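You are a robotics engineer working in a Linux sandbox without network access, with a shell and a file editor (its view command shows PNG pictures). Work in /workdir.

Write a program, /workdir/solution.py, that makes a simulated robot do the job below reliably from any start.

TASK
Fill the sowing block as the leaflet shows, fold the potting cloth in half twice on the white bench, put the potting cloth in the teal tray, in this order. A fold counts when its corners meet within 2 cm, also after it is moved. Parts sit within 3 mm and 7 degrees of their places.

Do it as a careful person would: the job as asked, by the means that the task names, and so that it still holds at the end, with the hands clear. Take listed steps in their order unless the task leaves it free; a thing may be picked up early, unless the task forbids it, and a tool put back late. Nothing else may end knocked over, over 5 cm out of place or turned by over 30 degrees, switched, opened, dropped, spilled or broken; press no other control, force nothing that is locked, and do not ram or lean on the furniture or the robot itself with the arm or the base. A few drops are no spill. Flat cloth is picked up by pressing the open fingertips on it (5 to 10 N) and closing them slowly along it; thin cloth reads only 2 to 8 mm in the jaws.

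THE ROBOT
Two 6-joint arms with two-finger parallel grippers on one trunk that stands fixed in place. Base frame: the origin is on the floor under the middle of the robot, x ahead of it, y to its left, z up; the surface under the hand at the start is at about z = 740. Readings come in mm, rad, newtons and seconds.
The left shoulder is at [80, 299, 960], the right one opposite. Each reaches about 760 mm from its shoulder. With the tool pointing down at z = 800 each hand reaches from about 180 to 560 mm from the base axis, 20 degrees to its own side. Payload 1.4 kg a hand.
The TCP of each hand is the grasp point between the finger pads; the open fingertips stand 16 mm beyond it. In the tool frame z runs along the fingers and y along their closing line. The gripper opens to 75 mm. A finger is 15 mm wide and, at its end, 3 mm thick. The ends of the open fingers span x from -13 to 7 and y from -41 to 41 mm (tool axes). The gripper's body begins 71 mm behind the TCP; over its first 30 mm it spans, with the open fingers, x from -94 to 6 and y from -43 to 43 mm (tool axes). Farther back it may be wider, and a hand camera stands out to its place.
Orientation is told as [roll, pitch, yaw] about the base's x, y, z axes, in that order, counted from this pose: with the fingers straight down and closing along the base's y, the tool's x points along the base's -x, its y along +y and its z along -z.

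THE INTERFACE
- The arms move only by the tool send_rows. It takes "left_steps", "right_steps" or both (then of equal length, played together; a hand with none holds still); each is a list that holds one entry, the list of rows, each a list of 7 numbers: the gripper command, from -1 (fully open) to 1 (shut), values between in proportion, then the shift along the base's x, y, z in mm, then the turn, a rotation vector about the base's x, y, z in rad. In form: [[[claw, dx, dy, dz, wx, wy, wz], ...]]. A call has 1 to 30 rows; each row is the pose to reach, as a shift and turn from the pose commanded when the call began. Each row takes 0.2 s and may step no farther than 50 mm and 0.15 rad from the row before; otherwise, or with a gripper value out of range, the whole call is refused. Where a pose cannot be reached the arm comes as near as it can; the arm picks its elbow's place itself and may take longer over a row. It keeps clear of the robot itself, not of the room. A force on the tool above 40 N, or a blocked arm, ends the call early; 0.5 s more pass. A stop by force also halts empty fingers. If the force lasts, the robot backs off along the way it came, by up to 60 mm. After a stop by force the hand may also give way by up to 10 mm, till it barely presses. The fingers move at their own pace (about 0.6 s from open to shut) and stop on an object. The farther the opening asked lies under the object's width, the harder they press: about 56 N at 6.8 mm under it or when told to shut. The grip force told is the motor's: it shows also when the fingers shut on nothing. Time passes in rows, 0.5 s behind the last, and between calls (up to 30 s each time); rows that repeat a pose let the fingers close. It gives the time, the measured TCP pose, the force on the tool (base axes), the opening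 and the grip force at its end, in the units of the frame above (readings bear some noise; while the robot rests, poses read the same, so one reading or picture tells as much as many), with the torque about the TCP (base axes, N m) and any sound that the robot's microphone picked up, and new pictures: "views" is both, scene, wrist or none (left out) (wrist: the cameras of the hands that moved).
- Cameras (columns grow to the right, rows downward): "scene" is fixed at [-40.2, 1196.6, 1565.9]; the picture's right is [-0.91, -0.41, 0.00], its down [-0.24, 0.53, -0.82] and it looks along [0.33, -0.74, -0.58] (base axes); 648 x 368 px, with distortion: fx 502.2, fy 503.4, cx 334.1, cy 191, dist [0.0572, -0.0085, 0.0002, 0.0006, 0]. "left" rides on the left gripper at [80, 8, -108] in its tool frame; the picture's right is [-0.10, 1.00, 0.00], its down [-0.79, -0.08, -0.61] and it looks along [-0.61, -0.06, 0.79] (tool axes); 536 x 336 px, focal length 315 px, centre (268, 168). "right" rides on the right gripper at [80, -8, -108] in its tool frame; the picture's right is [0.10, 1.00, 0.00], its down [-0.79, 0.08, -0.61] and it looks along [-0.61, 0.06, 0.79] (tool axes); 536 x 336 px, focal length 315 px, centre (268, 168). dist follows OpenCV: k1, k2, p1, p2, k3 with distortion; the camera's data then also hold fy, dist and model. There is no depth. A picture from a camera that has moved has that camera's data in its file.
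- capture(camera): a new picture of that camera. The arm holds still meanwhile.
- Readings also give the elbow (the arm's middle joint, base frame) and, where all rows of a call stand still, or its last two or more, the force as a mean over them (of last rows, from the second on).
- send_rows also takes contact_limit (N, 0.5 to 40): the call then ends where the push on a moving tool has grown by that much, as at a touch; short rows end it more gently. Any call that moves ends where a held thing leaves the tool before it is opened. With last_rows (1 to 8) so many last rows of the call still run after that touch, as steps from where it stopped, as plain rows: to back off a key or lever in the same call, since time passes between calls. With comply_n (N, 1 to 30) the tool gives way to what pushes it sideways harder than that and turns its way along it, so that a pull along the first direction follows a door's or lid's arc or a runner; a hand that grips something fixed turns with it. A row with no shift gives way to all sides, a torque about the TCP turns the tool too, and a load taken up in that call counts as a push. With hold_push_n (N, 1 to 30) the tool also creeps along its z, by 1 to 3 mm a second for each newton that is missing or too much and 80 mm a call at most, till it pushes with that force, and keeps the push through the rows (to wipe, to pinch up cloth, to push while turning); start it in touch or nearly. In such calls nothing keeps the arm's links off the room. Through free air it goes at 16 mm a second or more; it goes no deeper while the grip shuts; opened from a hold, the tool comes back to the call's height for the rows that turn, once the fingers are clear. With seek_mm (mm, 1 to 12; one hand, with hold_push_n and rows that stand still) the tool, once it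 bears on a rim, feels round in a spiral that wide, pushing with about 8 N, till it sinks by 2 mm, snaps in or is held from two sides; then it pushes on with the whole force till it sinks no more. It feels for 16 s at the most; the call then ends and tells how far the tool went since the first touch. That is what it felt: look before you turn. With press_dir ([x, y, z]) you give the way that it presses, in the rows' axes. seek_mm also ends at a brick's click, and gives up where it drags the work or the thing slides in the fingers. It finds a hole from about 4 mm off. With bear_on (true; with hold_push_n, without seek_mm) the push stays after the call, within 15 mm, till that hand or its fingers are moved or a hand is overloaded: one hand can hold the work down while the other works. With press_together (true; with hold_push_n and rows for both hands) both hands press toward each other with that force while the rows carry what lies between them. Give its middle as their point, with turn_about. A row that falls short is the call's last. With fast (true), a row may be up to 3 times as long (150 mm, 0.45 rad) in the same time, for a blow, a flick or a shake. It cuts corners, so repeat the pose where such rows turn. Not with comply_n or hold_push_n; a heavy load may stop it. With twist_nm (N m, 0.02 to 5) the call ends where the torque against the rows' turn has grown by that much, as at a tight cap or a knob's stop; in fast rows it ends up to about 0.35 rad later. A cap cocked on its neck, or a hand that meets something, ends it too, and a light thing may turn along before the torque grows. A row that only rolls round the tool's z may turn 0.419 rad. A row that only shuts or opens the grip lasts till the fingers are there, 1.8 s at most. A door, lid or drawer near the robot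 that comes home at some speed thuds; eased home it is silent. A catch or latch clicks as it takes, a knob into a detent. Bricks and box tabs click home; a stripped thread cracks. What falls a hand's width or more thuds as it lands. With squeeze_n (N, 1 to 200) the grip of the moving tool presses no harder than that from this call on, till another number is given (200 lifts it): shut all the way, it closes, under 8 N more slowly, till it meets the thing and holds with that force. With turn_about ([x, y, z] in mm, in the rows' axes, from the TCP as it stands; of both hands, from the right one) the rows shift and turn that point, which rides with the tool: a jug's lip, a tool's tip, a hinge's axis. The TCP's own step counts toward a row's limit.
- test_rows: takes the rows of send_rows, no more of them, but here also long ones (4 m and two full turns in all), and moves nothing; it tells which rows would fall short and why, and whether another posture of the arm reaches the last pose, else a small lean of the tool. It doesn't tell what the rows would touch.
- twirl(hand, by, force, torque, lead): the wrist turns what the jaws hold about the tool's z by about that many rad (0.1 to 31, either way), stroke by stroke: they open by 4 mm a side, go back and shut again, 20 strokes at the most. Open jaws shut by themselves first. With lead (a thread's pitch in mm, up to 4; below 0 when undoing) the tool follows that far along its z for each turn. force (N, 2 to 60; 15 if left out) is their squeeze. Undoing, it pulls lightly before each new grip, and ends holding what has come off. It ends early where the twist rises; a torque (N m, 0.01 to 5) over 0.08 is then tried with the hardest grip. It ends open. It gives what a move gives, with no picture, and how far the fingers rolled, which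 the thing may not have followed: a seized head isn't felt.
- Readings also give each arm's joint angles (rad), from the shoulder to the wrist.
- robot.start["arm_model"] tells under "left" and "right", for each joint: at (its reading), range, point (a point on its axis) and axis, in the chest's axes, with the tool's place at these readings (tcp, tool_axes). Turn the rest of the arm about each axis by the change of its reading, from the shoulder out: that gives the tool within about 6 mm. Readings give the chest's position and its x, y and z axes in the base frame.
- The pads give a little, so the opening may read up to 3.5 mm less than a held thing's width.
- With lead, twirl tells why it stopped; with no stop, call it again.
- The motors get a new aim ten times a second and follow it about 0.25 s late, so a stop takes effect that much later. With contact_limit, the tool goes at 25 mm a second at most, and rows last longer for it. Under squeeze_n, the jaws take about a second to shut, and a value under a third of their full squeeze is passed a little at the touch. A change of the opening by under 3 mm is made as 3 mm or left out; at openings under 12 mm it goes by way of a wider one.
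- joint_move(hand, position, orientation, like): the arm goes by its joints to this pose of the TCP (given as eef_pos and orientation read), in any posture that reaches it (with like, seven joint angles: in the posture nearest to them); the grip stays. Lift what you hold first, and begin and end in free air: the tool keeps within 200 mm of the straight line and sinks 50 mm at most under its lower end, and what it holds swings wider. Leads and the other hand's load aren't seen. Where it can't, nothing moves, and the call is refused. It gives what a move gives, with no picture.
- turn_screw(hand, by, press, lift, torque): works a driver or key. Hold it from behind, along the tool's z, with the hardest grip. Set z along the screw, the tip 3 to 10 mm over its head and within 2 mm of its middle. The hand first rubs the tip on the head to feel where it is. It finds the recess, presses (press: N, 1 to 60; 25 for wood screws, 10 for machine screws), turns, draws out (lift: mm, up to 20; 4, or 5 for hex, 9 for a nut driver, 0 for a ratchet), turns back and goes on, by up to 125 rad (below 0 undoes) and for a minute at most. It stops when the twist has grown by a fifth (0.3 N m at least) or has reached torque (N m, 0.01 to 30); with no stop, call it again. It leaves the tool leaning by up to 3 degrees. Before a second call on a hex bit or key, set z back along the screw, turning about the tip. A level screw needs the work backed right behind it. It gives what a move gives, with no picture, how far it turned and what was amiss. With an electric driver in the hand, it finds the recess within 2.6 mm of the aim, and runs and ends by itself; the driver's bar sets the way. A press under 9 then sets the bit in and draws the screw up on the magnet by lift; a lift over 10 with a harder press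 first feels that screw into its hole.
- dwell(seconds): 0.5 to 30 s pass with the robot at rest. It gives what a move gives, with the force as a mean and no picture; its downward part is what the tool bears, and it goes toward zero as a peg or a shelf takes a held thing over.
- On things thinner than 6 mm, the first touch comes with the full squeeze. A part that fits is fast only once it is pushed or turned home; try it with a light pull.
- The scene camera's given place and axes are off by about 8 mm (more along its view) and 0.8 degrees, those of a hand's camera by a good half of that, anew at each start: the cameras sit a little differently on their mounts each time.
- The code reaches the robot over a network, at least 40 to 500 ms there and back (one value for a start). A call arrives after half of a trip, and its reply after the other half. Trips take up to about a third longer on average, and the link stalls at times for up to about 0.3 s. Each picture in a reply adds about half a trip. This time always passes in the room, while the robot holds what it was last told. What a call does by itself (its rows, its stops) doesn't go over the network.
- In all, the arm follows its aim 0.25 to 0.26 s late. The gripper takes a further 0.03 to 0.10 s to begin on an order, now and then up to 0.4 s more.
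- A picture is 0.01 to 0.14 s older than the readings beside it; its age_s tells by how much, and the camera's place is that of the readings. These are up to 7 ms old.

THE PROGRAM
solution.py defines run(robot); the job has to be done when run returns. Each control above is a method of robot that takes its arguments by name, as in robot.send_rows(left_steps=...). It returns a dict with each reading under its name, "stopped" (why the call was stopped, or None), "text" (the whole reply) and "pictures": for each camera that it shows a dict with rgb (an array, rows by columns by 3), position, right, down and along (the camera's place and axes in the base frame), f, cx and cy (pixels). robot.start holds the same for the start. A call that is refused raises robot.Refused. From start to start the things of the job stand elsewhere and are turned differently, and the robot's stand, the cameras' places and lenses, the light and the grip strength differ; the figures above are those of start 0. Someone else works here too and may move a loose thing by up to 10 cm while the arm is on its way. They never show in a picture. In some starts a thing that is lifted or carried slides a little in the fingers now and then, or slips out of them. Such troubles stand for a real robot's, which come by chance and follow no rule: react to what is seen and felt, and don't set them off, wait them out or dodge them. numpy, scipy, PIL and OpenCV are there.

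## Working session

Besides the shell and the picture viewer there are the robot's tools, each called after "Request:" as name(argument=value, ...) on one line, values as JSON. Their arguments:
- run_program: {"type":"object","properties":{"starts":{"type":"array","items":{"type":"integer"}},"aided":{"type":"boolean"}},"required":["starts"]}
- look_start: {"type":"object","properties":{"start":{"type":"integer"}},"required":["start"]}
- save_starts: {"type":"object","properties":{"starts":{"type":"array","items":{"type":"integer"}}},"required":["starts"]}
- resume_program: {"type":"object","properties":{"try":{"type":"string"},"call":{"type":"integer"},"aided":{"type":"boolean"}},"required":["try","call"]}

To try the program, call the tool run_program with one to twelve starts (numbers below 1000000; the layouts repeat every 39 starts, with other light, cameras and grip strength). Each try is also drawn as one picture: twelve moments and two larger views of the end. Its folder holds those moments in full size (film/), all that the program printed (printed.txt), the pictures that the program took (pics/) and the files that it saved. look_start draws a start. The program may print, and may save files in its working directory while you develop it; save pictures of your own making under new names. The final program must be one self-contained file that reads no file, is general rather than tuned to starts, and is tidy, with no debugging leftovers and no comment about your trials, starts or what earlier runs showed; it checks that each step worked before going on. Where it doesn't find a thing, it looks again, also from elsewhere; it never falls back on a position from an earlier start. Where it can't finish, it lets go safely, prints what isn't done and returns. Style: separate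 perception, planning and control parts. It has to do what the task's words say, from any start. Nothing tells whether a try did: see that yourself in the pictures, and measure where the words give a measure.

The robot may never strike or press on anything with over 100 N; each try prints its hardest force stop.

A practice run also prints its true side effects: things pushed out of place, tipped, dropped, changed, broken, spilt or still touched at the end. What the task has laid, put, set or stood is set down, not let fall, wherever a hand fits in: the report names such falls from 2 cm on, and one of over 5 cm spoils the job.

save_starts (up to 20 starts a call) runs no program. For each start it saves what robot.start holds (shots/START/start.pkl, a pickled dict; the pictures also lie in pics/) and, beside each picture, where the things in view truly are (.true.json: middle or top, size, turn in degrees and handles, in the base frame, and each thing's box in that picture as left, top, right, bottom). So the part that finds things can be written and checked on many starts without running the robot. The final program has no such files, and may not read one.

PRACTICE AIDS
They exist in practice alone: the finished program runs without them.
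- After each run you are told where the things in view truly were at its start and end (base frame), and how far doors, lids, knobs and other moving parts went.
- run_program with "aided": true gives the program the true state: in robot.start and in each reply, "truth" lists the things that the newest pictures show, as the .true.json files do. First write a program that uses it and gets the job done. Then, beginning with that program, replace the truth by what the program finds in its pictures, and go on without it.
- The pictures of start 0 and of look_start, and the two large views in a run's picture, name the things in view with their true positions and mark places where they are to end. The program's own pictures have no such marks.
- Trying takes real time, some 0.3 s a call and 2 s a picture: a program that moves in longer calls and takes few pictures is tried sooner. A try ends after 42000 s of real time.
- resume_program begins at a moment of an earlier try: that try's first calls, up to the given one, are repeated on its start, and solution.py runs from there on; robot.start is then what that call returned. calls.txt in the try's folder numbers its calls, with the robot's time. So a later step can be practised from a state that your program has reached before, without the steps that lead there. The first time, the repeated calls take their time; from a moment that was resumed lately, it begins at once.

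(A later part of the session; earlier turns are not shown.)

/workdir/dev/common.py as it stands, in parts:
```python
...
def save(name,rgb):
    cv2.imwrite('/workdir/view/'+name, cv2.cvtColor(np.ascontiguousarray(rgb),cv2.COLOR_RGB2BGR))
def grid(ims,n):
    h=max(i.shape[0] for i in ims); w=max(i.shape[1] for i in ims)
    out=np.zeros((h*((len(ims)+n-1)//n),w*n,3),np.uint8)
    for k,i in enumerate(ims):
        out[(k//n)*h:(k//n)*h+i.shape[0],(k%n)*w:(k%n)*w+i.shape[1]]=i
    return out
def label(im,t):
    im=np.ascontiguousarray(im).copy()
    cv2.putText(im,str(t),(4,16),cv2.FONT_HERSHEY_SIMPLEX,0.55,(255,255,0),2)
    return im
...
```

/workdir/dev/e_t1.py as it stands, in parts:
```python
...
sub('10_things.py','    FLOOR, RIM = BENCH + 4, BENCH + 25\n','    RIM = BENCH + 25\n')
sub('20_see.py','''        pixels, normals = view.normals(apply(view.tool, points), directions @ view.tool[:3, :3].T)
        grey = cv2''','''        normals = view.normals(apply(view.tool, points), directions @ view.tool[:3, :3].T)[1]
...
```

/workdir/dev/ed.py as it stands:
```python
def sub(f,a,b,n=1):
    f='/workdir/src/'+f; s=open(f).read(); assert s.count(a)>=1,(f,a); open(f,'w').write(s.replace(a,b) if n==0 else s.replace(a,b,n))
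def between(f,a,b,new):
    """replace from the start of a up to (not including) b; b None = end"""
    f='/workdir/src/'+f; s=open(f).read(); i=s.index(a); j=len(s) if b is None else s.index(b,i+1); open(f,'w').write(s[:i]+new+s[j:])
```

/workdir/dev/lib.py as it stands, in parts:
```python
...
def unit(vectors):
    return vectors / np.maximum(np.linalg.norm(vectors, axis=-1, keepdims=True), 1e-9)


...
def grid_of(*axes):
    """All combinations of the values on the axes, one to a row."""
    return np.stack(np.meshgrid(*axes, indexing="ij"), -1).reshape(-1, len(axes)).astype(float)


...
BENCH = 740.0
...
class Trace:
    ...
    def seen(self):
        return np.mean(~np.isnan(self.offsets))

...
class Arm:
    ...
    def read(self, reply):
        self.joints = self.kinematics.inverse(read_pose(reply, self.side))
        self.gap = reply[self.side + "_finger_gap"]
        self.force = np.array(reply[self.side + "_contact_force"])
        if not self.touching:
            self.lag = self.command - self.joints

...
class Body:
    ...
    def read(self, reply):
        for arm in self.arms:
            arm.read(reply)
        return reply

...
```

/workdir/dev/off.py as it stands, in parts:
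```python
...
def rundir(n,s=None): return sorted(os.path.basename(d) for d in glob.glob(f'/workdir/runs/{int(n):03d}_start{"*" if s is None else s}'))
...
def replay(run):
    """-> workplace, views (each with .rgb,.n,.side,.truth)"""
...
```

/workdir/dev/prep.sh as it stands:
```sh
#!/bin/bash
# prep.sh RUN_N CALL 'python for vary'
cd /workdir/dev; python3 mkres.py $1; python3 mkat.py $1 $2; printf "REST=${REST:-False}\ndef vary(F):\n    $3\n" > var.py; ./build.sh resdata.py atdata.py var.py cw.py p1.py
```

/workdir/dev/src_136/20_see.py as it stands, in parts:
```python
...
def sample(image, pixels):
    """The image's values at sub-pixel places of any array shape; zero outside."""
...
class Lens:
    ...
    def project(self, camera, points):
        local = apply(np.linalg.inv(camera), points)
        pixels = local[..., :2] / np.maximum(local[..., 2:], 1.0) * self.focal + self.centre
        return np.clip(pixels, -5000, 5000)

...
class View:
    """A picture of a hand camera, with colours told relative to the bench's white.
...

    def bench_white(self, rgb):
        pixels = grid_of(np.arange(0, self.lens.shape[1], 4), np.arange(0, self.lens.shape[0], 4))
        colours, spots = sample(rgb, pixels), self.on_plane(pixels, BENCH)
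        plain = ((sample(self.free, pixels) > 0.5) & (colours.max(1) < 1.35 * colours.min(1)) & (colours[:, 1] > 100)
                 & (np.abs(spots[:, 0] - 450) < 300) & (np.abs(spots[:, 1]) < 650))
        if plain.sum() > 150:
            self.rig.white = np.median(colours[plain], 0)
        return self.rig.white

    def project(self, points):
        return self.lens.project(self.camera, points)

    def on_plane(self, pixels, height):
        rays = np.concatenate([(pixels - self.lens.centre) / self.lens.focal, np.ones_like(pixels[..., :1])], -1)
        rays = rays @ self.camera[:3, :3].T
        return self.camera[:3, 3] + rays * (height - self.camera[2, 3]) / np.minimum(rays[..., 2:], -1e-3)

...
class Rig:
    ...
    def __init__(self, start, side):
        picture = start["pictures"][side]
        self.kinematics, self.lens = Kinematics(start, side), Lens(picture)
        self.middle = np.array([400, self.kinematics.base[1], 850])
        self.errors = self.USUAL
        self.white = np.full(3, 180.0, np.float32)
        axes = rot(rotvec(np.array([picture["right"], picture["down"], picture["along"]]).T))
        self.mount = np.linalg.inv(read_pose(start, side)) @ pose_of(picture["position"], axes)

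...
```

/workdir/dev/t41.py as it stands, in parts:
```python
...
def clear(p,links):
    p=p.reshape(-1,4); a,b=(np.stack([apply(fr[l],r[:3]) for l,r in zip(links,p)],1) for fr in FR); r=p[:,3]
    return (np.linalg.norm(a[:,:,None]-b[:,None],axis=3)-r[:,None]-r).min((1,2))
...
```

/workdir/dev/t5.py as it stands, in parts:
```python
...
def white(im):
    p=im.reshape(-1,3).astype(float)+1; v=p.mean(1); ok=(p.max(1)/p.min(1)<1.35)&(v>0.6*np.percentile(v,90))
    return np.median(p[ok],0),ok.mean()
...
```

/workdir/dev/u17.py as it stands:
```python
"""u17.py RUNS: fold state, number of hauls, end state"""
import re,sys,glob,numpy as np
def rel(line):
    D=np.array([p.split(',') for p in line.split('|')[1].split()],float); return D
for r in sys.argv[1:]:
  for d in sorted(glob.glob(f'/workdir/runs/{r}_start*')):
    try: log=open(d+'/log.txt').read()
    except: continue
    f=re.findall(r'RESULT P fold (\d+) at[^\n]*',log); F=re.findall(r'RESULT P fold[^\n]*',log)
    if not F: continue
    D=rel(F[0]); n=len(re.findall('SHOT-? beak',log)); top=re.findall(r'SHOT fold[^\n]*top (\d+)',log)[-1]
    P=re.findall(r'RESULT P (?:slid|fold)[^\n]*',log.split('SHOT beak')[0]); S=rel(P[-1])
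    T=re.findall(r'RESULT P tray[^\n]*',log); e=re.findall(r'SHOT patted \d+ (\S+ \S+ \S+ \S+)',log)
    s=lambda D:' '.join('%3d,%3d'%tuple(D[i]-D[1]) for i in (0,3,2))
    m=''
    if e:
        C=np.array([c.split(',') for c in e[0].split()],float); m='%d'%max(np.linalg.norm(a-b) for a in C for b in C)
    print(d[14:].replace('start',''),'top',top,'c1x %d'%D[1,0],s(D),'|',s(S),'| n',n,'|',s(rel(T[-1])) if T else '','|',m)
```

```bash
cd /workdir/dev; cat > /tmp/e.py <<'E'
from ed import *
between('20_see.py','''    def bench_white(self, rgb):''','''    def project(self, points):
        return self.lens''','''    def bench_white(self, rgb):
        """The bench's colour here, or else as it was last seen. Its first sight tells the camera's colour cast."""
        rig, pixels = self.rig, grid_of(np.arange(0, self.lens.shape[1], 4), np.arange(0, self.lens.shape[0], 4))
        colours, spots = sample(rgb, pixels), self.on_plane(pixels, BENCH)
        tints, leeway = (colours, 1.8) if rig.cast is None else (colours / rig.cast, 1.25)
        plain = ((sample(self.free, pixels) > 0.5) & (tints.max(1) < leeway * tints.min(1)) & (colours[:, 1] > 100)
                 & (np.abs(spots[:, 0] - 450) < 300) & (np.abs(spots[:, 1]) < 650))
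        if plain.sum() > 150:
            rig.white = np.median(colours[plain], 0)
            rig.cast = rig.white if rig.cast is None else rig.cast
        return rig.white

''')
sub('20_see.py','self.white = np.full(3, 180.0, np.float32)','self.white, self.cast = np.full(3, 180.0, np.float32), None')
E
cat ed.py; PYTHONPATH=.:$PYTHONPATH python3 /tmp/e.py; sed -n 68,90p ../src/20_see.py; grep -n "white\|cal.pkl" devhead.py y1.py prep.sh
```

```text
def sub(f,a,b,n=1):
    f='/workdir/src/'+f; s=open(f).read(); assert s.count(a)>=1,(f,a); open(f,'w').write(s.replace(a,b) if n==0 else s.replace(a,b,n))
def between(f,a,b,new):
    """replace from the start of a up to (not including) b; b None = end"""
    f='/workdir/src/'+f; s=open(f).read(); i=s.index(a); j=len(s) if b is None else s.index(b,i+1); open(f,'w').write(s[:i]+new+s[j:])
        beyond = np.abs(self.on_plane(pixels, TRUNK_MIDDLE[2] + TRUNK_HALF[2]) - TRUNK_MIDDLE) - TRUNK_HALF
        past_trunk = (beyond[:, :2].max(1) > 8) | (self.camera[0, 3] > 250) | (self.camera[2, 3] < 860)
        self.free = self.lens.free_of(self.rig.mount, Hand.hulls(self.gap)) * past_trunk.reshape(self.lens.shape)

    def bench_white(self, rgb):
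        """The bench's colour here, or else as it was last seen. Its first sight tells the camera's colour cast."""
        rig, pixels = self.rig, grid_of(np.arange(0, self.lens.shape[1], 4), np.arange(0, self.lens.shape[0], 4))
        colours, spots = sample(rgb, pixels), self.on_plane(pixels, BENCH)
        tints, leeway = (colours, 1.8) if rig.cast is None else (colours / rig.cast, 1.25)
        plain = ((sample(self.free, pixels) > 0.5) & (tints.max(1) < leeway * tints.min(1)) & (colours[:, 1] > 100)
                 & (np.abs(spots[:, 0] - 450) < 300) & (np.abs(spots[:, 1]) < 650))
        if plain.sum() > 150:
            rig.white = np.median(colours[plain], 0)
            rig.cast = rig.white if rig.cast is None else rig.cast
        return rig.white

    def project(self, points):
        return self.lens.project(self.camera, points)

    def on_plane(self, pixels, height):
        rays = np.concatenate([(pixels - self.lens.centre) / self.lens.focal, np.ones_like(pixels[..., :1])], -1)
        rays = rays @ self.camera[:3, :3].T
        return self.camera[:3, 3] + rays * (height - self.camera[2, 3]) / np.minimum(rays[..., 2:], -1e-3)
y1.py:10:        if tag=='start': pickle.dump(dict(start=robot.start,block=W.block,rigs={a.side:(a.rig.errors,a.rig.mount) for a in W.body.arms}),open('cal.pkl','wb'))
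```

```bash
cd /workdir/dev; cat > /tmp/e.py <<'E'
from ed import *
between('20_see.py','''    def bench_white(self, rgb):''','''    def project(self, points):
        return self.lens''','''    def bench_white(self, rgb):
        """The bench's colour here, or else as it was last seen. The pale colours of all its pictures tell a camera's cast."""
        rig, pixels = self.rig, grid_of(np.arange(0, self.lens.shape[1], 4), np.arange(0, self.lens.shape[0], 4))
        colours, spots = sample(rgb, pixels), self.on_plane(pixels, BENCH)
        pale = colours[(sample(self.free, pixels) > 0.5) & (colours.max(1) < 1.8 * colours.min(1)) & (colours[:, 1] > 100)
                       & (np.abs(spots[:, 0] - 450) < 300) & (np.abs(spots[:, 1]) < 650)]
        if len(pale) > 150:
            rig.casts.append(unit(np.median(pale, 0)))
            tints = pale / np.median(rig.casts, 0)
            plain = pale[tints.max(1) < 1.25 * tints.min(1)]
            if len(plain) > 150:
                rig.white = np.median(plain, 0)
        return rig.white

''')
sub('20_see.py','self.white, self.cast = np.full(3, 180.0, np.float32), None','self.white, self.casts = np.full(3, 180.0, np.float32), []')
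E
PYTHONPATH=.:$PYTHONPATH python3 /tmp/e.py; cat > /tmp/a5.py <<'E'
from off import *
np.set_printoptions(precision=2,suppress=True,linewidth=150)
new=View.bench_white
D=[]
def both(self,rgb):
    pixels = grid_of(np.arange(0, self.lens.shape[1], 4), np.arange(0, self.lens.shape[0], 4))
    colours, spots = sample(rgb, pixels), self.on_plane(pixels, BENCH)
    plain = ((sample(self.free, pixels) > 0.5) & (colours.max(1) < 1.35 * colours.min(1)) & (colours[:, 1] > 100)
             & (np.abs(spots[:, 0] - 450) < 300) & (np.abs(spots[:, 1]) < 650))
    if plain.sum() > 150: self.rig.old=np.median(colours[plain], 0)
    w=new(self,rgb); o=getattr(self.rig,'old',np.full(3,180.)); r=np.log(w/o)
    D.append([r[0]-r[1],r[2]-r[1],r[1],w[1]]); return w
View.bench_white=both
for r in rundir(140)+rundir(139)[:6]:
    D.clear(); W,V=replay(r); d=np.array(D)
    print(r,len(d),np.abs(d[:,:3]).max(0),np.percentile(np.abs(d[:,:3]),95,axis=0),np.percentile(d[:,3],[0,50,100]),W.right.rig.white.dtype)
E
time PYTHONPATH=.:$PYTHONPATH python3 /tmp/a5.py
```

```text
140_start425 155 [0.02 0.04 0.11] [0.01 0.   0.03] [140.86 196.51 230.4 ] float32
140_start426 149 [0.01 0.01 0.03] [0.   0.   0.01] [125.95 151.08 183.69] float32
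140_start427 144 [0.   0.   0.01] [0. 0. 0.] [142.19 179.52 209.84] float32
140_start439 151 [0.   0.   0.01] [0. 0. 0.] [152.33 189.17 234.66] float32
140_start440 140 [0.02 0.   0.03] [0.   0.   0.01] [162.11 193.37 222.39] float32
140_start441 139 [0.07 0.03 0.13] [0.01 0.01 0.04] [125.98 202.56 235.56] float32
140_start442 146 [0.06 0.04 0.19] [0.02 0.01 0.05] [131.68 169.8  201.59] float32
140_start443 146 [0.01 0.01 0.04] [0.   0.   0.01] [147.28 170.52 207.01] float32
140_start444 176 [0.   0.01 0.01] [0. 0. 0.] [136.52 162.52 191.01] float32
140_start445 117 [0.43 0.19 0.35] [0.25 0.19 0.29] [143.35 182.59 214.44] float32
140_start446 140 [0. 0. 0.] [0. 0. 0.] [136.31 171.35 192.4 ] float32
140_start447 144 [0.   0.   0.01] [0. 0. 0.] [137.52 165.56 202.24] float32
139_start1023 140 [0. 0. 0.] [0. 0. 0.] [137.01 164.33 192.86] float32
139_start406 174 [0.06 0.01 0.05] [0.01 0.   0.01] [141.76 175.67 206.99] float32
139_start414 141 [0.01 0.   0.02] [0.   0.   0.01] [131.28 173.21 222.86] float32
139_start415 157 [0.01 0.   0.01] [0. 0. 0.] [128.54 161.3  180.33] float32
139_start416 147 [0.11 0.09 0.23] [0.01 0.   0.04] [155.42 185.08 217.13] float32
139_start417 149 [0.01 0.01 0.03] [0. 0. 0.] [127.67 175.29 229.81] float32
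real	2m42.967s
user	5m7.517s
sys	0m3.937s
```

```bash
cd /workdir/dev; python3 - <<'E'
s=open('/tmp/a5.py').read()
s=s.replace("D.append([r[0]-r[1],r[2]-r[1],r[1],w[1]]); return w","c=np.median(self.rig.casts,0); f=lambda x:np.log(x/c)[[0,2]]-np.log(x/c)[1]; self.dbg=np.r_[f(w),w[1],f(o),o[1]]; return w")
s=s[:s.index('for r in rundir')]+'''
ims=[]
for r in ['139_start416','140_start441','140_start442','140_start445','139_start406']:
    W,V=replay(r)
    for v in V:
        if max(np.abs(v.dbg[[0,1,3,4]]))>.035: print(r,v.n,v.side,v.dbg); ims.append(label(v.rgb,f'{r[-3:]} {v.n}')[::2,::2])
save('a.png',grid(ims[:18],6))
'''
open('/tmp/a6.py','w').write(s)
E
PYTHONPATH=.:$PYTHONPATH python3 /tmp/a6.py
```

```text
139_start416 167 left [  0.    -0.02 170.72   0.04  -0.02 167.58]
139_start416 469 right [ -0.    -0.   172.47   0.11  -0.1  137.47]
140_start441 69 left [  0.    -0.02 199.68   0.07  -0.04 199.54]
140_start441 161 left [  0.05  -0.03 228.7    0.05  -0.04 225.88]
140_start441 190 left [ -0.01  -0.   221.86   0.04  -0.01 209.77]
140_start441 487 right [  0.     0.   159.69   0.05  -0.02 139.9 ]
140_start441 501 right [  0.02  -0.01 125.98   0.04  -0.02 123.07]
140_start442 29 right [ -0.     0.02 144.68  -0.05   0.02 160.76]
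140_start442 32 right [  0.01  -0.01 144.32  -0.05   0.04 168.36]
140_start442 35 right [ -0.04   0.02 155.22  -0.04   0.02 155.82]
140_start442 290 left [ -0.04   0.05 135.78  -0.05   0.05 136.03]
140_start442 501 right [  0.04  -0.02 144.5   -0.01   0.01 175.16]
140_start445 27 right [  0.    -0.   153.46  -0.24   0.19 180.  ]
140_start445 30 right [  0.    -0.   153.45  -0.24   0.19 180.  ]
140_start445 33 right [ -0.     0.   164.48  -0.24   0.19 180.  ]
140_start445 36 right [ -0.     0.   162.22  -0.24   0.19 180.  ]
140_start445 39 right [ -0.    -0.   171.14  -0.24   0.19 180.  ]
140_start445 42 right [  0.    -0.   175.77  -0.24   0.19 180.  ]
140_start445 45 right [ -0.    -0.   156.88  -0.24   0.19 180.  ]
140_start445 412 right [ -0.     0.   178.58  -0.24   0.19 180.  ]
140_start445 415 right [ -0.     0.   157.56  -0.24   0.19 180.  ]
140_start445 418 right [  0.    -0.   157.45  -0.24   0.19 180.  ]
140_start445 421 right [ -0.01   0.   168.24  -0.24   0.19 180.  ]
140_start445 424 right [ -0.     0.   164.99  -0.24   0.19 180.  ]
140_start445 427 right [ -0.     0.   161.75  -0.24   0.19 180.  ]
140_start445 430 right [ -0.    -0.   165.94  -0.24   0.19 180.  ]
140_start445 433 right [ -0.     0.   166.8   -0.23   0.19 180.  ]
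140_start445 436 right [ -0.     0.   169.69  -0.25   0.11 125.6 ]
140_start445 439 right [ -0.     0.   178.77  -0.25   0.11 125.6 ]
140_start445 442 right [ -0.     0.   177.14  -0.25   0.11 125.6 ]
140_start445 445 right [ -0.     0.   164.44  -0.25   0.11 125.6 ]
140_start445 448 right [ -0.     0.   171.48  -0.25   0.11 125.6 ]
140_start445 451 right [ -0.     0.   156.04  -0.25   0.11 125.6 ]
140_start445 454 right [ -0.    -0.   160.16  -0.25   0.11 125.6 ]
140_start445 457 right [ -0.     0.   166.34  -0.25   0.11 125.6 ]
140_start445 460 right [ -0.     0.   167.77  -0.25   0.11 125.6 ]
140_start445 463 right [  0.    -0.   167.54  -0.25   0.11 125.6 ]
140_start445 466 right [ -0.    -0.   164.34  -0.43   0.07 126.5 ]
140_start445 469 right [ -0.     0.   169.81  -0.43   0.07 126.5 ]
140_start445 472 right [  0.    -0.   168.19  -0.43   0.07 126.5 ]
139_start406 470 right [  0.    -0.   182.79   0.06  -0.   173.95]
```

View /workdir/view/a.png

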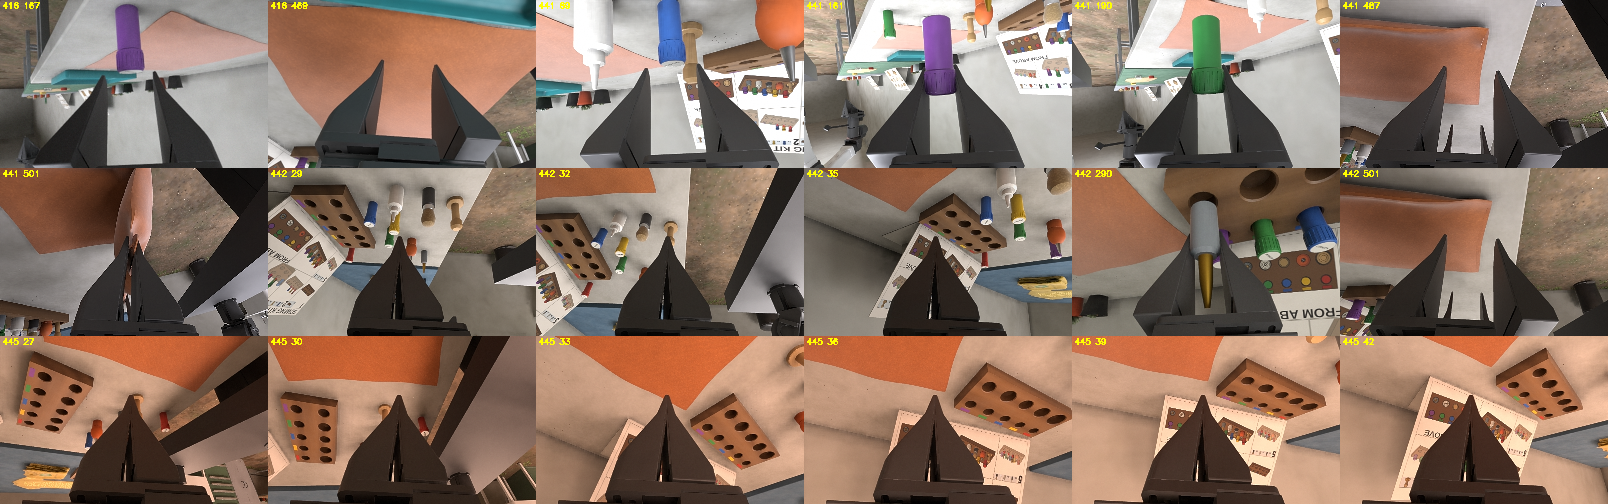

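```bash
cd /workdir/dev; sed -i 's/tints.max(1) < 1.25 \* tints.min(1)/tints.max(1) < 1.2 * tints.min(1)/' ../src/20_see.py; ./build.sh y1.py; python3 -c "import ast;ast.parse(open('/workdir/solution.py').read())"; wc -l ../solution.py
```

```text
2884 ../solution.py
```

Request:
run_program(starts=[445,428,429,430,431,432,433,434,435,436,437,438], aided=true)

```text
start 445: the program ran to its end; ended at 1150 s after 683 calls; force stops 0; side effects: none; picture: runs/141_start445/film.png
truly, at the start (base frame, mm): sowing block middle [499.0, 247.0, 754.0], turned -96.0 degrees; red seed tube middle [197.0, 170.0, 769.0], turned -68.0 degrees; yellow seed tube middle [308.0, 392.0, 769.0], turned 50.0 degrees; blue seed tube middle [356.0, 390.0, 769.0], turned -172.0 degrees; green seed tube middle [210.0, 452.0, 769.0], turned -107.0 degrees; soil tamper middle [307.0, 143.0, 775.0], turned 129.0 degrees; dust blower middle [359.0, 301.0, 782.0], turned -43.0 degrees; leaf brush middle [221.0, 356.0, 781.0], turned 102.0 degrees; dropper bottle middle [277.0, 293.0, 780.0], turned -9.0 degrees; seedling dibber middle [312.0, 219.0, 784.0], turned -116.0 degrees; potting cloth middle [379.0, -95.0, 741.0], its own corners [[187.0, 54.0, 742.0], [221.0, -268.0, 741.0], [562.0, -238.0, 741.0], [528.0, 84.0, 741.0]], 100% lying open; white bench top [498.0, -50.0, 740.0], turned -90.0 degrees
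truly, at the end (base frame, mm): sowing block middle [499.0, 247.0, 754.0], turned -96.0 degrees; dust blower middle [476.0, 301.0, 792.0], turned -42.0 degrees; leaf brush middle [470.0, 249.0, 791.0], turned -45.0 degrees; dropper bottle middle [464.0, 199.0, 790.0], turned -110.0 degrees; seedling dibber middle [457.0, 149.0, 794.0], turned -110.0 degrees; potting cloth middle [494.0, -455.0, 749.0], its own corners [[426.0, -365.0, 759.0], [429.0, -371.0, 745.0], [430.0, -364.0, 747.0], [434.0, -361.0, 749.0]], 27% lying open; teal tray top [497.0, -458.0, 744.0], turned -101.0 degrees; teal tray middle [497.0, -458.0, 752.0], turned -101.0 degrees
Done: the block is filled, and the cloth lies in the tray, folded twice.

start 428: the program ran to its end; ended at 1149 s after 620 calls; force stops 0; side effects: none; picture: runs/141_start428/film.png
truly, at the start (base frame, mm): sowing block middle [637.0, 417.0, 754.0], turned -99.0 degrees; red seed tube middle [459.0, 276.0, 769.0], turned -59.0 degrees; yellow seed tube middle [335.0, 236.0, 769.0], turned -31.0 degrees; blue seed tube middle [480.0, 399.0, 769.0], turned 23.0 degrees; green seed tube middle [419.0, 175.0, 769.0], turned 8.0 degrees; purple seed tube middle [473.0, 458.0, 769.0], turned 39.0 degrees; soil tamper middle [399.0, 267.0, 775.0], turned -106.0 degrees; dust blower middle [390.0, 547.0, 782.0], turned -163.0 degrees; leaf brush middle [562.0, 173.0, 781.0], turned -5.0 degrees; dropper bottle middle [334.0, 450.0, 780.0], turned 123.0 degrees; seedling dibber middle [323.0, 158.0, 784.0], turned -140.0 degrees; potting cloth middle [488.0, -31.0, 741.0], its own corners [[305.0, 130.0, 742.0], [319.0, -194.0, 741.0], [662.0, -185.0, 741.0], [648.0, 139.0, 741.0]],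 100% lying open; white bench top [598.0, 0.0, 740.0], turned -90.0 degrees; teal tray top [565.0, -406.0, 744.0], turned -94.0 degrees
truly, at the end (base frame, mm): sowing block middle [637.0, 417.0, 754.0], turned -99.0 degrees; red seed tube middle [682.0, 514.0, 779.0], turned 13.0 degrees; yellow seed tube middle [674.0, 463.0, 779.0], turned 7.0 degrees; blue seed tube middle [666.0, 412.0, 779.0], turned 21.0 degrees; green seed tube middle [659.0, 362.0, 779.0], turned 23.0 degrees; purple seed tube middle [652.0, 312.0, 779.0], turned 10.0 degrees; soil tamper middle [623.0, 523.0, 785.0], turned -99.0 degrees; dust blower middle [615.0, 473.0, 792.0], turned 178.0 degrees; leaf brush middle [607.0, 422.0, 791.0], turned 73.0 degrees; dropper bottle middle [600.0, 372.0, 790.0], turned 142.0 degrees; seedling dibber middle [591.0, 322.0, 794.0], turned -109.0 degrees; potting cloth middle [563.0, -408.0, 749.0], its own corners [[486.0, -324.0, 759.0], [495.0, -329.0, 745.0], [493.0, -324.0, 747.0], [493.0, -322.0, 757.0]], 26% lying open; white bench top [598.0, 0.0, 740.0], turned -90.0 degrees; teal tray top [565.0, -406.0, 744.0], turned -94.0 degrees; teal tray middle [565.0, -406.0, 752.0], turned -94.0 degrees
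Done: the block is filled, and the cloth lies in the tray, folded twice.

start 429: the program ran to its end; ended at 1358 s after 731 calls; force stops 0; side effects: none; picture: runs/141_start429/film.png
truly, at the start (base frame, mm): sowing block middle [530.0, 283.0, 754.0], turned -99.0 degrees; red seed tube middle [191.0, 462.0, 769.0], turned -167.0 degrees; yellow seed tube middle [397.0, 317.0, 769.0], turned -154.0 degrees; blue seed tube middle [355.0, 449.0, 769.0], turned -170.0 degrees; green seed tube middle [283.0, 448.0, 769.0], turned 57.0 degrees; purple seed tube middle [215.0, 168.0, 769.0], turned -139.0 degrees; soil tamper middle [362.0, 390.0, 775.0], turned -76.0 degrees; dust blower middle [307.0, 318.0, 782.0], turned -17.0 degrees; leaf brush middle [243.0, 263.0, 781.0], turned 118.0 degrees; dropper bottle middle [183.0, 348.0, 780.0], turned -24.0 degrees; seedling dibber middle [330.0, 560.0, 784.0], turned -169.0 degrees; potting cloth middle [420.0, -24.0, 741.0], its own corners [[226.0, 123.0, 742.0], [262.0, -198.0, 741.0], [603.0, -166.0, 741.0], [563.0, 148.0, 756.0]], 100% lying open; white bench top [498.0, 0.0, 740.0], turned -90.0 degrees; sowing leaflet middle [726.0, 281.0, 873.0], turned -92.0 degrees
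truly, at the end (base frame, mm): sowing block middle [530.0, 283.0, 754.0], turned -99.0 degrees; red seed tube middle [576.0, 379.0, 779.0], turned -99.0 degrees; yellow seed tube middle [569.0, 330.0, 779.0], turned -104.0 degrees; soil tamper middle [515.0, 389.0, 785.0], turned -72.0 degrees; potting cloth middle [471.0, -362.0, 749.0], its own corners [[364.0, -346.0, 759.0], [370.0, -315.0, 745.0], [368.0, -314.0, 747.0], [375.0, -316.0, 760.0]], 28% lying open; white bench top [498.0, 0.0, 740.0], turned -90.0 degrees; teal tray top [461.0, -373.0, 744.0], turned -58.0 degrees; teal tray middle [461.0, -373.0, 752.0], turned -58.0 degrees
Stopped: the corners of the cloth do not meet. Not done: leave it folded there.

start 430: the program ran to its end; ended at 1001 s after 606 calls; force stops 0; side effects: none; picture: runs/141_start430/film.png
truly, at the start (base frame, mm): sowing block middle [525.0, 223.0, 754.0], turned -90.0 degrees; red seed tube middle [415.0, 220.0, 769.0], turned -65.0 degrees; yellow seed tube middle [254.0, 227.0, 769.0], turned -5.0 degrees; blue seed tube middle [231.0, 294.0, 769.0], turned 167.0 degrees; green seed tube middle [429.0, 382.0, 769.0], turned -169.0 degrees; purple seed tube middle [333.0, 245.0, 769.0], turned -13.0 degrees; soil tamper middle [321.0, 419.0, 775.0], turned 12.0 degrees; dust blower middle [385.0, 315.0, 782.0], turned -13.0 degrees; leaf brush middle [545.0, 436.0, 781.0], turned 126.0 degrees; dropper bottle middle [351.0, 147.0, 780.0], turned 141.0 degrees; seedling dibber middle [301.0, 297.0, 784.0], turned -159.0 degrees; potting cloth middle [402.0, -83.0, 741.0], its own corners [[241.0, 99.0, 742.0], [214.0, -223.0, 741.0], [556.0, -257.0, 741.0], [582.0, 65.0, 741.0]],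 100% lying open; white bench top [548.0, -50.0, 740.0], turned -90.0 degrees
truly, at the end (base frame, mm): sowing block middle [525.0, 223.0, 754.0], turned -90.0 degrees; blue seed tube middle [556.0, 223.0, 779.0], turned 80.0 degrees; green seed tube middle [557.0, 171.0, 779.0], turned 114.0 degrees; purple seed tube middle [556.0, 120.0, 779.0], turned -11.0 degrees; leaf brush middle [495.0, 223.0, 791.0], turned 39.0 degrees; dropper bottle middle [496.0, 171.0, 790.0], turned 82.0 degrees; seedling dibber middle [495.0, 121.0, 794.0], turned -141.0 degrees; potting cloth middle [488.0, -461.0, 749.0], its own corners [[387.0, -409.0, 759.0], [390.0, -417.0, 745.0], [388.0, -414.0, 747.0], [394.0, -407.0, 757.0]], 27% lying open; white bench top [548.0, -50.0, 740.0], turned -90.0 degrees; teal tray top [492.0, -460.0, 744.0], turned -71.0 degrees; teal tray middle [492.0, -460.0, 752.0], turned -71.0 degrees
Done: the block is filled, and the cloth lies in the tray, folded twice.

start 431: the program ran to its end; ended at 1041 s after 660 calls; force stops 0; side effects: none; picture: runs/141_start431/film.png
truly, at the start (base frame, mm): sowing block middle [602.0, 335.0, 754.0], turned -88.0 degrees; red seed tube middle [461.0, 261.0, 769.0], turned 18.0 degrees; yellow seed tube middle [381.0, 247.0, 769.0], turned -112.0 degrees; blue seed tube middle [480.0, 395.0, 769.0], turned -179.0 degrees; green seed tube middle [518.0, 515.0, 769.0], turned -113.0 degrees; purple seed tube middle [424.0, 319.0, 769.0], turned -180.0 degrees; soil tamper middle [424.0, 428.0, 775.0], turned -5.0 degrees; dust blower middle [399.0, 518.0, 782.0], turned 89.0 degrees; leaf brush middle [368.0, 426.0, 781.0], turned -34.0 degrees; dropper bottle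 middle [464.0, 210.0, 780.0], turned 21.0 degrees; seedling dibber middle [325.0, 114.0, 784.0], turned -52.0 degrees; potting cloth middle [538.0, 19.0, 741.0], its own corners [[355.0, 180.0, 742.0], [369.0, -144.0, 741.0], [712.0, -135.0, 741.0], [698.0, 189.0, 741.0]], 100% lying open; white bench top [648.0, 50.0, 740.0], turned -90.0 degrees; teal tray top [562.0, -343.0, 744.0], turned -69.0 degrees
truly, at the end (base frame, mm): sowing block middle [602.0, 335.0, 754.0], turned -88.0 degrees; red seed tube middle [630.0, 437.0, 779.0], turned 97.0 degrees; yellow seed tube middle [631.0, 386.0, 779.0], turned -104.0 degrees; blue seed tube middle [633.0, 336.0, 779.0], turned 172.0 degrees; green seed tube middle [635.0, 285.0, 779.0], turned -129.0 degrees; purple seed tube middle [636.0, 234.0, 779.0], turned 171.0 degrees; soil tamper middle [568.0, 436.0, 785.0], turned 10.0 degrees; dust blower middle [572.0, 385.0, 792.0], turned 65.0 degrees; leaf brush middle [572.0, 333.0, 791.0], turned 18.0 degrees; dropper bottle middle [573.0, 283.0, 790.0], turned 92.0 degrees; seedling dibber middle [575.0, 232.0, 794.0], turned -22.0 degrees; potting cloth middle [567.0, -344.0, 749.0], its own corners [[465.0, -305.0, 760.0], [470.0, -302.0, 745.0], [467.0, -299.0, 747.0], [470.0, -293.0, 757.0]], 27% lying open; white bench top [648.0, 50.0, 740.0], turned -90.0 degrees; teal tray top [562.0, -343.0, 744.0], turned -69.0 degrees; teal tray middle [562.0, -343.0, 752.0], turned -69.0 degrees
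Done: the block is filled, and the cloth lies in the tray, folded twice.

start 432: the program ran to its end; ended at 1058 s after 645 calls; force stops 0; side effects: none; picture: runs/141_start432/film.png
truly, at the start (base frame, mm): sowing block middle [620.0, 237.0, 754.0], turned -78.0 degrees; red seed tube middle [362.0, 106.0, 769.0], turned 6.0 degrees; yellow seed tube middle [404.0, 226.0, 769.0], turned 6.0 degrees; blue seed tube middle [446.0, 348.0, 769.0], turned -156.0 degrees; green seed tube middle [444.0, 279.0, 769.0], turned -95.0 degrees; purple seed tube middle [445.0, 454.0, 769.0], turned -73.0 degrees; soil tamper middle [346.0, 217.0, 775.0], turned -75.0 degrees; dust blower middle [454.0, 172.0, 782.0], turned -94.0 degrees; leaf brush middle [466.0, 86.0, 781.0], turned 8.0 degrees; dropper bottle middle [316.0, 311.0, 780.0], turned -7.0 degrees; seedling dibber middle [342.0, 430.0, 784.0], turned 23.0 degrees; potting cloth middle [522.0, -131.0, 741.0], its own corners [[336.0, 26.0, 742.0], [357.0, -297.0, 741.0], [699.0, -281.0, 741.0], [679.0, 42.0, 741.0]], 100% lying open; white bench top [598.0, -100.0, 740.0], turned -90.0 degrees; teal tray top [581.0, -505.0, 744.0], turned -109.0 degrees
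truly, at the end (base frame, mm): sowing block middle [620.0, 237.0, 754.0], turned -78.0 degrees; red seed tube middle [629.0, 344.0, 779.0], turned 43.0 degrees; yellow seed tube middle [640.0, 293.0, 779.0], turned 17.0 degrees; blue seed tube middle [650.0, 243.0, 779.0], turned -158.0 degrees; green seed tube middle [659.0, 194.0, 779.0], turned -92.0 degrees; purple seed tube middle [670.0, 143.0, 779.0], turned -119.0 degrees; soil tamper middle [569.0, 331.0, 785.0], turned -14.0 degrees; dust blower middle [579.0, 281.0, 792.0], turned -77.0 degrees; leaf brush middle [586.0, 238.0, 797.0], turned -22.0 degrees; dropper bottle middle [602.0, 180.0, 790.0], turned -13.0 degrees; seedling dibber middle [612.0, 131.0, 794.0], turned -30.0 degrees; potting cloth middle [580.0, -508.0, 749.0], its own corners [[526.0, -407.0, 757.0], [533.0, -414.0, 745.0], [534.0, -408.0, 747.0], [536.0, -409.0, 757.0]], 27% lying open; white bench top [598.0, -100.0, 740.0], turned -90.0 degrees; teal tray top [581.0, -505.0, 744.0], turned -109.0 degrees; black point tile middle [301.0, 806.0, 766.0], turned -90.0 degrees; teal tray middle [581.0, -505.0, 752.0], turned -109.0 degrees
Done: the block is filled, and the cloth lies in the tray, folded twice.

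start 433: the program ran to its end; ended at 1119 s after 648 calls; force stops 0; side effects: none; picture: runs/141_start433/film.png
truly, at the start (base frame, mm): sowing block middle [640.0, 317.0, 754.0], turned 103.0 degrees; red seed tube middle [322.0, 334.0, 769.0], turned -155.0 degrees; yellow seed tube middle [511.0, 337.0, 769.0], turned -98.0 degrees; blue seed tube middle [417.0, 260.0, 769.0], turned -171.0 degrees; green seed tube middle [488.0, 155.0, 769.0], turned 128.0 degrees; purple seed tube middle [367.0, 372.0, 769.0], turned -169.0 degrees; soil tamper middle [490.0, 445.0, 775.0], turned -178.0 degrees; dust blower middle [432.0, 391.0, 782.0], turned -17.0 degrees; leaf brush middle [383.0, 324.0, 781.0], turned 15.0 degrees; dropper bottle middle [510.0, 256.0, 780.0], turned -64.0 degrees; seedling dibber middle [381.0, 465.0, 784.0], turned -51.0 degrees; potting cloth middle [552.0, -37.0, 741.0], its own corners [[358.0, 109.0, 742.0], [396.0, -212.0, 741.0], [737.0, -177.0, 741.0], [699.0, 144.0, 741.0]], 100% lying open; white bench top [648.0, 0.0, 740.0], turned -90.0 degrees; teal tray top [618.0, -393.0, 744.0], turned -75.0 degrees
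truly, at the end (base frame, mm): sowing block middle [640.0, 317.0, 754.0], turned 103.0 degrees; green seed tube middle [600.0, 360.0, 779.0], turned 153.0 degrees; purple seed tube middle [589.0, 410.0, 779.0], turned 99.0 degrees; leaf brush middle [669.0, 323.0, 791.0], turned 23.0 degrees; dropper bottle middle [658.0, 374.0, 790.0], turned -42.0 degrees; seedling dibber middle [646.0, 422.0, 794.0], turned -67.0 degrees; potting cloth middle [620.0, -398.0, 749.0], its own corners [[528.0, -334.0, 758.0], [534.0, -336.0, 745.0], [532.0, -333.0, 747.0], [536.0, -331.0, 756.0]], 27% lying open; teal tray top [618.0, -393.0, 744.0], turned -75.0 degrees; teal tray middle [618.0, -393.0, 752.0], turned -75.0 degrees
Done: the block is filled, and the cloth lies in the tray, folded twice.

start 434: the program ran to its end; ended at 1174 s after 653 calls; force stops 0; side effects: none; picture: runs/141_start434/film.png
truly, at the start (base frame, mm): sowing block middle [552.0, 247.0, 754.0], turned -92.0 degrees; red seed tube middle [434.0, 128.0, 769.0], turned 61.0 degrees; yellow seed tube middle [655.0, 185.0, 769.0], turned 112.0 degrees; blue seed tube middle [374.0, 401.0, 769.0], turned 175.0 degrees; green seed tube middle [414.0, 239.0, 769.0], turned 2.0 degrees; purple seed tube middle [431.0, 354.0, 769.0], turned 33.0 degrees; soil tamper middle [368.0, 122.0, 775.0], turned 123.0 degrees; dust blower middle [323.0, 227.0, 782.0], turned -148.0 degrees; leaf brush middle [313.0, 382.0, 781.0], turned 122.0 degrees; dropper bottle middle [304.0, 125.0, 780.0], turned -137.0 degrees; seedling dibber middle [524.0, 418.0, 784.0], turned -65.0 degrees; potting cloth middle [533.0, -92.0, 741.0], its own corners [[353.0, 71.0, 742.0], [362.0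, -252.0, 741.0], [705.0, -248.0, 741.0], [695.0, 75.0, 741.0]], 100% lying open; white bench top [598.0, -50.0, 740.0], turned -90.0 degrees; teal tray top [561.0, -403.0, 744.0], turned -100.0 degrees
truly, at the end (base frame, mm): sowing block middle [552.0, 247.0, 754.0], turned -92.0 degrees; dropper bottle middle [521.0, 198.0, 790.0], turned 156.0 degrees; potting cloth middle [558.0, -403.0, 749.0], its own corners [[488.0, -313.0, 757.0], [493.0, -320.0, 745.0], [493.0, -314.0, 747.0], [494.0, -312.0, 756.0]], 27% lying open; teal tray top [561.0, -403.0, 744.0], turned -100.0 degrees; teal tray middle [561.0, -403.0, 752.0], turned -100.0 degrees
Done: the block is filled, and the cloth lies in the tray, folded twice.

start 435: the program ran to its end; ended at 1082 s after 616 calls; force stops 0; side effects: none; picture: runs/141_start435/film.png
truly, at the start (base frame, mm): sowing block middle [507.0, 291.0, 754.0], turned 82.0 degrees; red seed tube middle [374.0, 280.0, 769.0], turned -150.0 degrees; yellow seed tube middle [202.0, 419.0, 769.0], turned -90.0 degrees; blue seed tube middle [238.0, 252.0, 769.0], turned 122.0 degrees; green seed tube middle [447.0, 540.0, 769.0], turned 35.0 degrees; purple seed tube middle [292.0, 488.0, 769.0], turned -60.0 degrees; soil tamper middle [458.0, 467.0, 775.0], turned 24.0 degrees; dust blower middle [205.0, 484.0, 782.0], turned 3.0 degrees; leaf brush middle [390.0, 346.0, 781.0], turned -120.0 degrees; dropper bottle middle [319.0, 289.0, 780.0], turned 119.0 degrees; seedling dibber middle [331.0, 183.0, 784.0], turned -120.0 degrees; potting cloth middle [368.0, -44.0, 741.0], its own corners [[191.0, 123.0, 742.0], [193.0, -200.0, 741.0], [536.0, -204.0, 741.0], [534.0, 119.0, 741.0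]], 100% lying open; white bench top [498.0, 0.0, 740.0], turned -90.0 degrees
truly, at the end (base frame, mm): sowing block middle [507.0, 291.0, 754.0], turned 82.0 degrees; red seed tube middle [464.0, 194.0, 779.0], turned 158.0 degrees; yellow seed tube middle [471.0, 244.0, 779.0], turned -158.0 degrees; seedling dibber middle [550.0, 388.0, 794.0], turned -86.0 degrees; potting cloth middle [467.0, -378.0, 749.0], its own corners [[427.0, -276.0, 750.0], [436.0, -277.0, 745.0], [436.0, -272.0, 747.0], [437.0, -273.0, 755.0]], 27% lying open; white bench top [498.0, 0.0, 740.0], turned -90.0 degrees; teal tray top [467.0, -382.0, 744.0], turned -116.0 degrees; teal tray middle [467.0, -382.0, 752.0], turned -116.0 degrees
Done: the block is filled, and the cloth lies in the tray, folded twice.

start 436: the program ran to its end; ended at 1156 s after 711 calls; force stops 0; side effects: none; picture: runs/141_start436/film.png
truly, at the start (base frame, mm): sowing block middle [617.0, 265.0, 754.0], turned -76.0 degrees; red seed tube middle [300.0, 316.0, 769.0], turned 81.0 degrees; yellow seed tube middle [475.0, 266.0, 769.0], turned 94.0 degrees; blue seed tube middle [442.0, 224.0, 769.0], turned -95.0 degrees; green seed tube middle [427.0, 299.0, 769.0], turned 68.0 degrees; purple seed tube middle [488.0, 97.0, 769.0], turned -180.0 degrees; soil tamper middle [314.0, 243.0, 775.0], turned -94.0 degrees; dust blower middle [444.0, 363.0, 782.0], turned 163.0 degrees; leaf brush middle [475.0, 55.0, 782.0], turned 112.0 degrees; dropper bottle middle [449.0, 424.0, 780.0], turned 45.0 degrees; seedling dibber middle [393.0, 209.0, 784.0], turned -109.0 degrees; potting cloth middle [532.0, -113.0, 741.0], its own corners [[361.0, 59.0, 742.0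], [352.0, -264.0, 741.0], [694.0, -278.0, 741.0], [701.0, 45.0, 741.0]], 100% lying open; white bench top [598.0, -100.0, 740.0], turned -90.0 degrees; teal tray top [419.0, -476.0, 744.0], turned -95.0 degrees; teal tray middle [419.0, -476.0, 752.0], turned -95.0 degrees
truly, at the end (base frame, mm): sowing block middle [618.0, 265.0, 754.0], turned -76.0 degrees; green seed tube middle [660.0, 223.0, 779.0], turned 81.0 degrees; purple seed tube middle [670.0, 174.0, 779.0], turned -96.0 degrees; dust blower middle [576.0, 307.0, 792.0], turned -145.0 degrees; leaf brush middle [589.0, 259.0, 791.0], turned 90.0 degrees; dropper bottle middle [601.0, 208.0, 790.0], turned -21.0 degrees; seedling dibber middle [612.0, 159.0, 794.0], turned -107.0 degrees; potting cloth middle [417.0, -475.0, 749.0], its own corners [[335.0, -394.0, 757.0], [344.0, -398.0, 745.0], [343.0, -394.0, 747.0], [346.0, -391.0, 757.0]], 26% lying open; white bench top [598.0, -100.0, 740.0], turned -90.0 degrees; teal tray top [419.0, -476.0, 744.0], turned -95.0 degrees; teal tray middle [419.0, -476.0, 752.0], turned -95.0 degrees
Done: the block is filled, and the cloth lies in the tray, folded twice.

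start 437: the program ran to its end; ended at 902 s after 557 calls; force stops 0; side effects: none; picture: runs/141_start437/film.png
truly, at the start (base frame, mm): sowing block middle [572.0, 481.0, 754.0], turned 84.0 degrees; red seed tube middle [485.0, 300.0, 769.0], turned 88.0 degrees; yellow seed tube middle [426.0, 532.0, 769.0], turned 159.0 degrees; blue seed tube middle [401.0, 412.0, 769.0], turned -118.0 degrees; green seed tube middle [307.0, 241.0, 769.0], turned -166.0 degrees; purple seed tube middle [451.0, 342.0, 769.0], turned 86.0 degrees; soil tamper middle [380.0, 591.0, 775.0], turned 0.0 degrees; dust blower middle [526.0, 246.0, 782.0], turned -178.0 degrees; leaf brush middle [453.0, 252.0, 781.0], turned 46.0 degrees; dropper bottle middle [335.0, 298.0, 780.0], turned 165.0 degrees; seedling dibber middle [417.0, 473.0, 784.0], turned 37.0 degrees; potting cloth middle [498.0, -3.0, 741.0], its own corners [[322.0, 165.0, 742.0], [323.0, -159.0, 741.0], [666.0, -164.0, 741.0], [665.0, 160.0, 741.0]], 100% lying open; white bench top [598.0, 50.0, 740.0], turned -90.0 degrees; teal tray top [540.0, -359.0, 744.0], turned -84.0 degrees
truly, at the end (base frame, mm): sowing block middle [572.0, 481.0, 754.0], turned 84.0 degrees; red seed tube middle [533.0, 382.0, 779.0], turned 18.0 degrees; yellow seed tube middle [537.0, 434.0, 779.0], turned -177.0 degrees; blue seed tube middle [543.0, 483.0, 779.0], turned -95.0 degrees; green seed tube middle [548.0, 535.0, 779.0], turned -57.0 degrees; purple seed tube middle [553.0, 585.0, 779.0], turned 121.0 degrees; soil tamper middle [592.0, 377.0, 785.0], turned -63.0 degrees; dust blower middle [596.0, 427.0, 792.0], turned -157.0 degrees; leaf brush middle [602.0, 478.0, 791.0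], turned 112.0 degrees; dropper bottle middle [607.0, 528.0, 790.0], turned -141.0 degrees; seedling dibber middle [611.0, 579.0, 794.0], turned 38.0 degrees; potting cloth middle [400.0, -51.0, 745.0], its own corners [[454.0, 37.0, 768.0], [479.0, 13.0, 741.0], [459.0, 46.0, 741.0], [455.0, 17.0, 764.0]], 29% lying open; white bench top [598.0, 50.0, 740.0], turned -90.0 degrees; teal tray top [540.0, -359.0, 744.0], turned -84.0 degrees; teal tray middle [540.0, -359.0, 752.0], turned -84.0 degrees
Stopped: the corners of the cloth do not meet. Not done: fold it in half again; put the cloth in the teal tray; leave it folded there.

start 438: the program ran to its end; ended at 1068 s after 645 calls; force stops 0; side effects: none; picture: runs/141_start438/film.png
truly, at the start (base frame, mm): sowing block middle [547.0, 344.0, 754.0], turned -95.0 degrees; red seed tube middle [270.0, 399.0, 769.0], turned 59.0 degrees; yellow seed tube middle [400.0, 237.0, 769.0], turned -167.0 degrees; blue seed tube middle [370.0, 554.0, 769.0], turned 72.0 degrees; green seed tube middle [442.0, 418.0, 769.0], turned 109.0 degrees; purple seed tube middle [268.0, 345.0, 769.0], turned 173.0 degrees; soil tamper middle [294.0, 558.0, 775.0], turned 22.0 degrees; dust blower middle [334.0, 437.0, 782.0], turned -42.0 degrees; leaf brush middle [276.0, 454.0, 781.0], turned 166.0 degrees; dropper bottle middle [314.0, 255.0, 780.0], turned -116.0 degrees; seedling dibber middle [226.0, 280.0, 784.0], turned 82.0 degrees; potting cloth middle [415.0, 16.0, 741.0], its own corners [[238.0, 183.0, 742.0], [241.0, -141.0, 741.0], [584.0, -144.0, 741.0], [581.0, 180.0, 741.0]], 100% lying open; white bench top [498.0, 50.0, 740.0], turned -90.0 degrees; teal tray top [490.0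, -358.0, 744.0], turned -101.0 degrees
truly, at the end (base frame, mm): sowing block middle [547.0, 344.0, 754.0], turned -95.0 degrees; red seed tube middle [585.0, 444.0, 779.0], turned 9.0 degrees; leaf brush middle [518.0, 346.0, 791.0], turned -144.0 degrees; dropper bottle middle [513.0, 297.0, 790.0], turned -36.0 degrees; seedling dibber middle [507.0, 246.0, 794.0], turned 141.0 degrees; potting cloth middle [484.0, -358.0, 749.0], its own corners [[413.0, -268.0, 758.0], [420.0, -274.0, 745.0], [421.0, -268.0, 747.0], [420.0, -266.0, 756.0]], 27% lying open; teal tray top [490.0, -358.0, 744.0], turned -101.0 degrees; teal tray middle [490.0, -358.0, 752.0], turned -101.0 degrees
Done: the block is filled, and the cloth lies in the tray, folded twice.
```

```bash
cd /workdir/dev; python3 u17.py 141 2>&1 | cut -c1-220; grep "TROUBLE\|SETBACK" ../runs/141_*/log.txt | cut -c1-200; grep -n "leaf brush" ../runs/141_start432/log.txt | cut -c1-200
```

```text
141_428 top 33 c1x 71   2,  7   5,  3   4,  3 |   3,  7   6,  2   4,  3 | n 1 |   0, 10   6,  3   4,  3 | 17
141_429 top 40 c1x 74  -3,  5   1, -1   3,  3 |  -5,  5   0, -3   2,  1 | n 4 | -26, 16  -2, -5   2,  1 | 34
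141_430 top 31 c1x 68   8, -2   7, -7   2,  3 |   4, -1   5, -7   1,  2 | n 1 |   7,  0   8, -7   3,  1 | 16
141_431 top 29 c1x 68 -13,  3   6, -2   2,  3 | -14,  4   6, -2   2,  3 | n 1 |  -4,  5   9, -3   4,  2 | 16
141_432 top 26 c1x 74  -1,  6   2, -2   4,  2 |  -1,  6   3, -1   4,  2 | n 1 |   3,  8   6, -2   6,  0 | 15
141_433 top 25 c1x 72  -3,  5   1, -3   3,  4 |  -3,  5   2, -3   4,  3 | n 1 |   0,  7   5, -3   3,  1 | 14
141_434 top 27 c1x 70   2,  4   5, -1   4,  3 |   2,  4   4,  1   3,  3 | n 1 |   5,  6   8,  1   5,  2 | 14
141_435 top 31 c1x 75 -19,  7  -1, -1   4,  3 | -20,  9  -2,  0   3,  4 | n 1 |  -3,  8   4,  0   5,  2 | 11
141_436 top 44 c1x 72   1,  8   5, -2   4,  2 |   0,  8   4, -2   3,  2 | n 1 |   3,  9   7, -1   5,  1 | 15
141_437 top 28 c1x 75 -26, 23 -24,  3 -21, 32 | -26, 23 -24,  3 -21, 32 | n 0 |  | 
141_438 top 27 c1x 73   1,  6   3,  1   4,  2 |   1,  6   3,  1   4,  2 | n 1 |   3,  8   6,  2   5,  1 | 15
141_445 top 27 c1x 75  -1,  2   6, -4   5,  1 |   1,  2   6, -4   5,  1 | n 1 |   4,  4  11, -4   7,  1 | 15
../runs/141_start429/log.txt:[601 1125s] SETBACK the fold is not in the fingers
../runs/141_start429/log.txt:[632 1180s] SETBACK the fold is not in the fingers
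../runs/141_start429/log.txt:[663 1236s] SETBACK the fold is not in the fingers
../runs/141_start433/log.txt:[323 513s] TROUBLE the dropper bottle does not go into its hole
../runs/141_start445/log.txt:[259 429s] TROUBLE the green seed tube does not go into its hole
23:[60 101s] found leaf brush [466.13  83.32 739.65] [0.01 0.01 1.  ] [(0.29, 161.0, 377.0, 1), (0.28, 232.0, 411.0, 1)] 0.48
26:[77 152s] found leaf brush [466.18  83.09 741.01] [-0.    0.01  1.  ] [(0.3, 208.0, 666.0, 1), (0.28, 745.0, 142.0, 1)] 0.56
187:[353 530s] take leaf brush [466.06  83.47 782.01] yaw -28 slant 25 room 30 gap 45.655172413793096
188:[356 535s]   refit leaf brush [ 0.61 -0.72 -0.22 -0.24 -0.66  0.01] 0.74 0.81 143
189:[360 540s]   refit leaf brush [-0.34  1.38 -1.18 -0.38 -0.09  0.  ] 0.77 0.85 138
194:[367 549s] put leaf brush True [590.03 229.91 790.09] yaw -58 slant 25 room 12
205:[382 572s]   refit leaf brush [-2.68  6.01  0.2  -0.34  0.2   0.  ] 0.48 0.48 60
216:[395 601s] seated leaf brush [-0.77  0.89 -0.9   0.07 -0.23 -0.  ] 0.23 0.31
```

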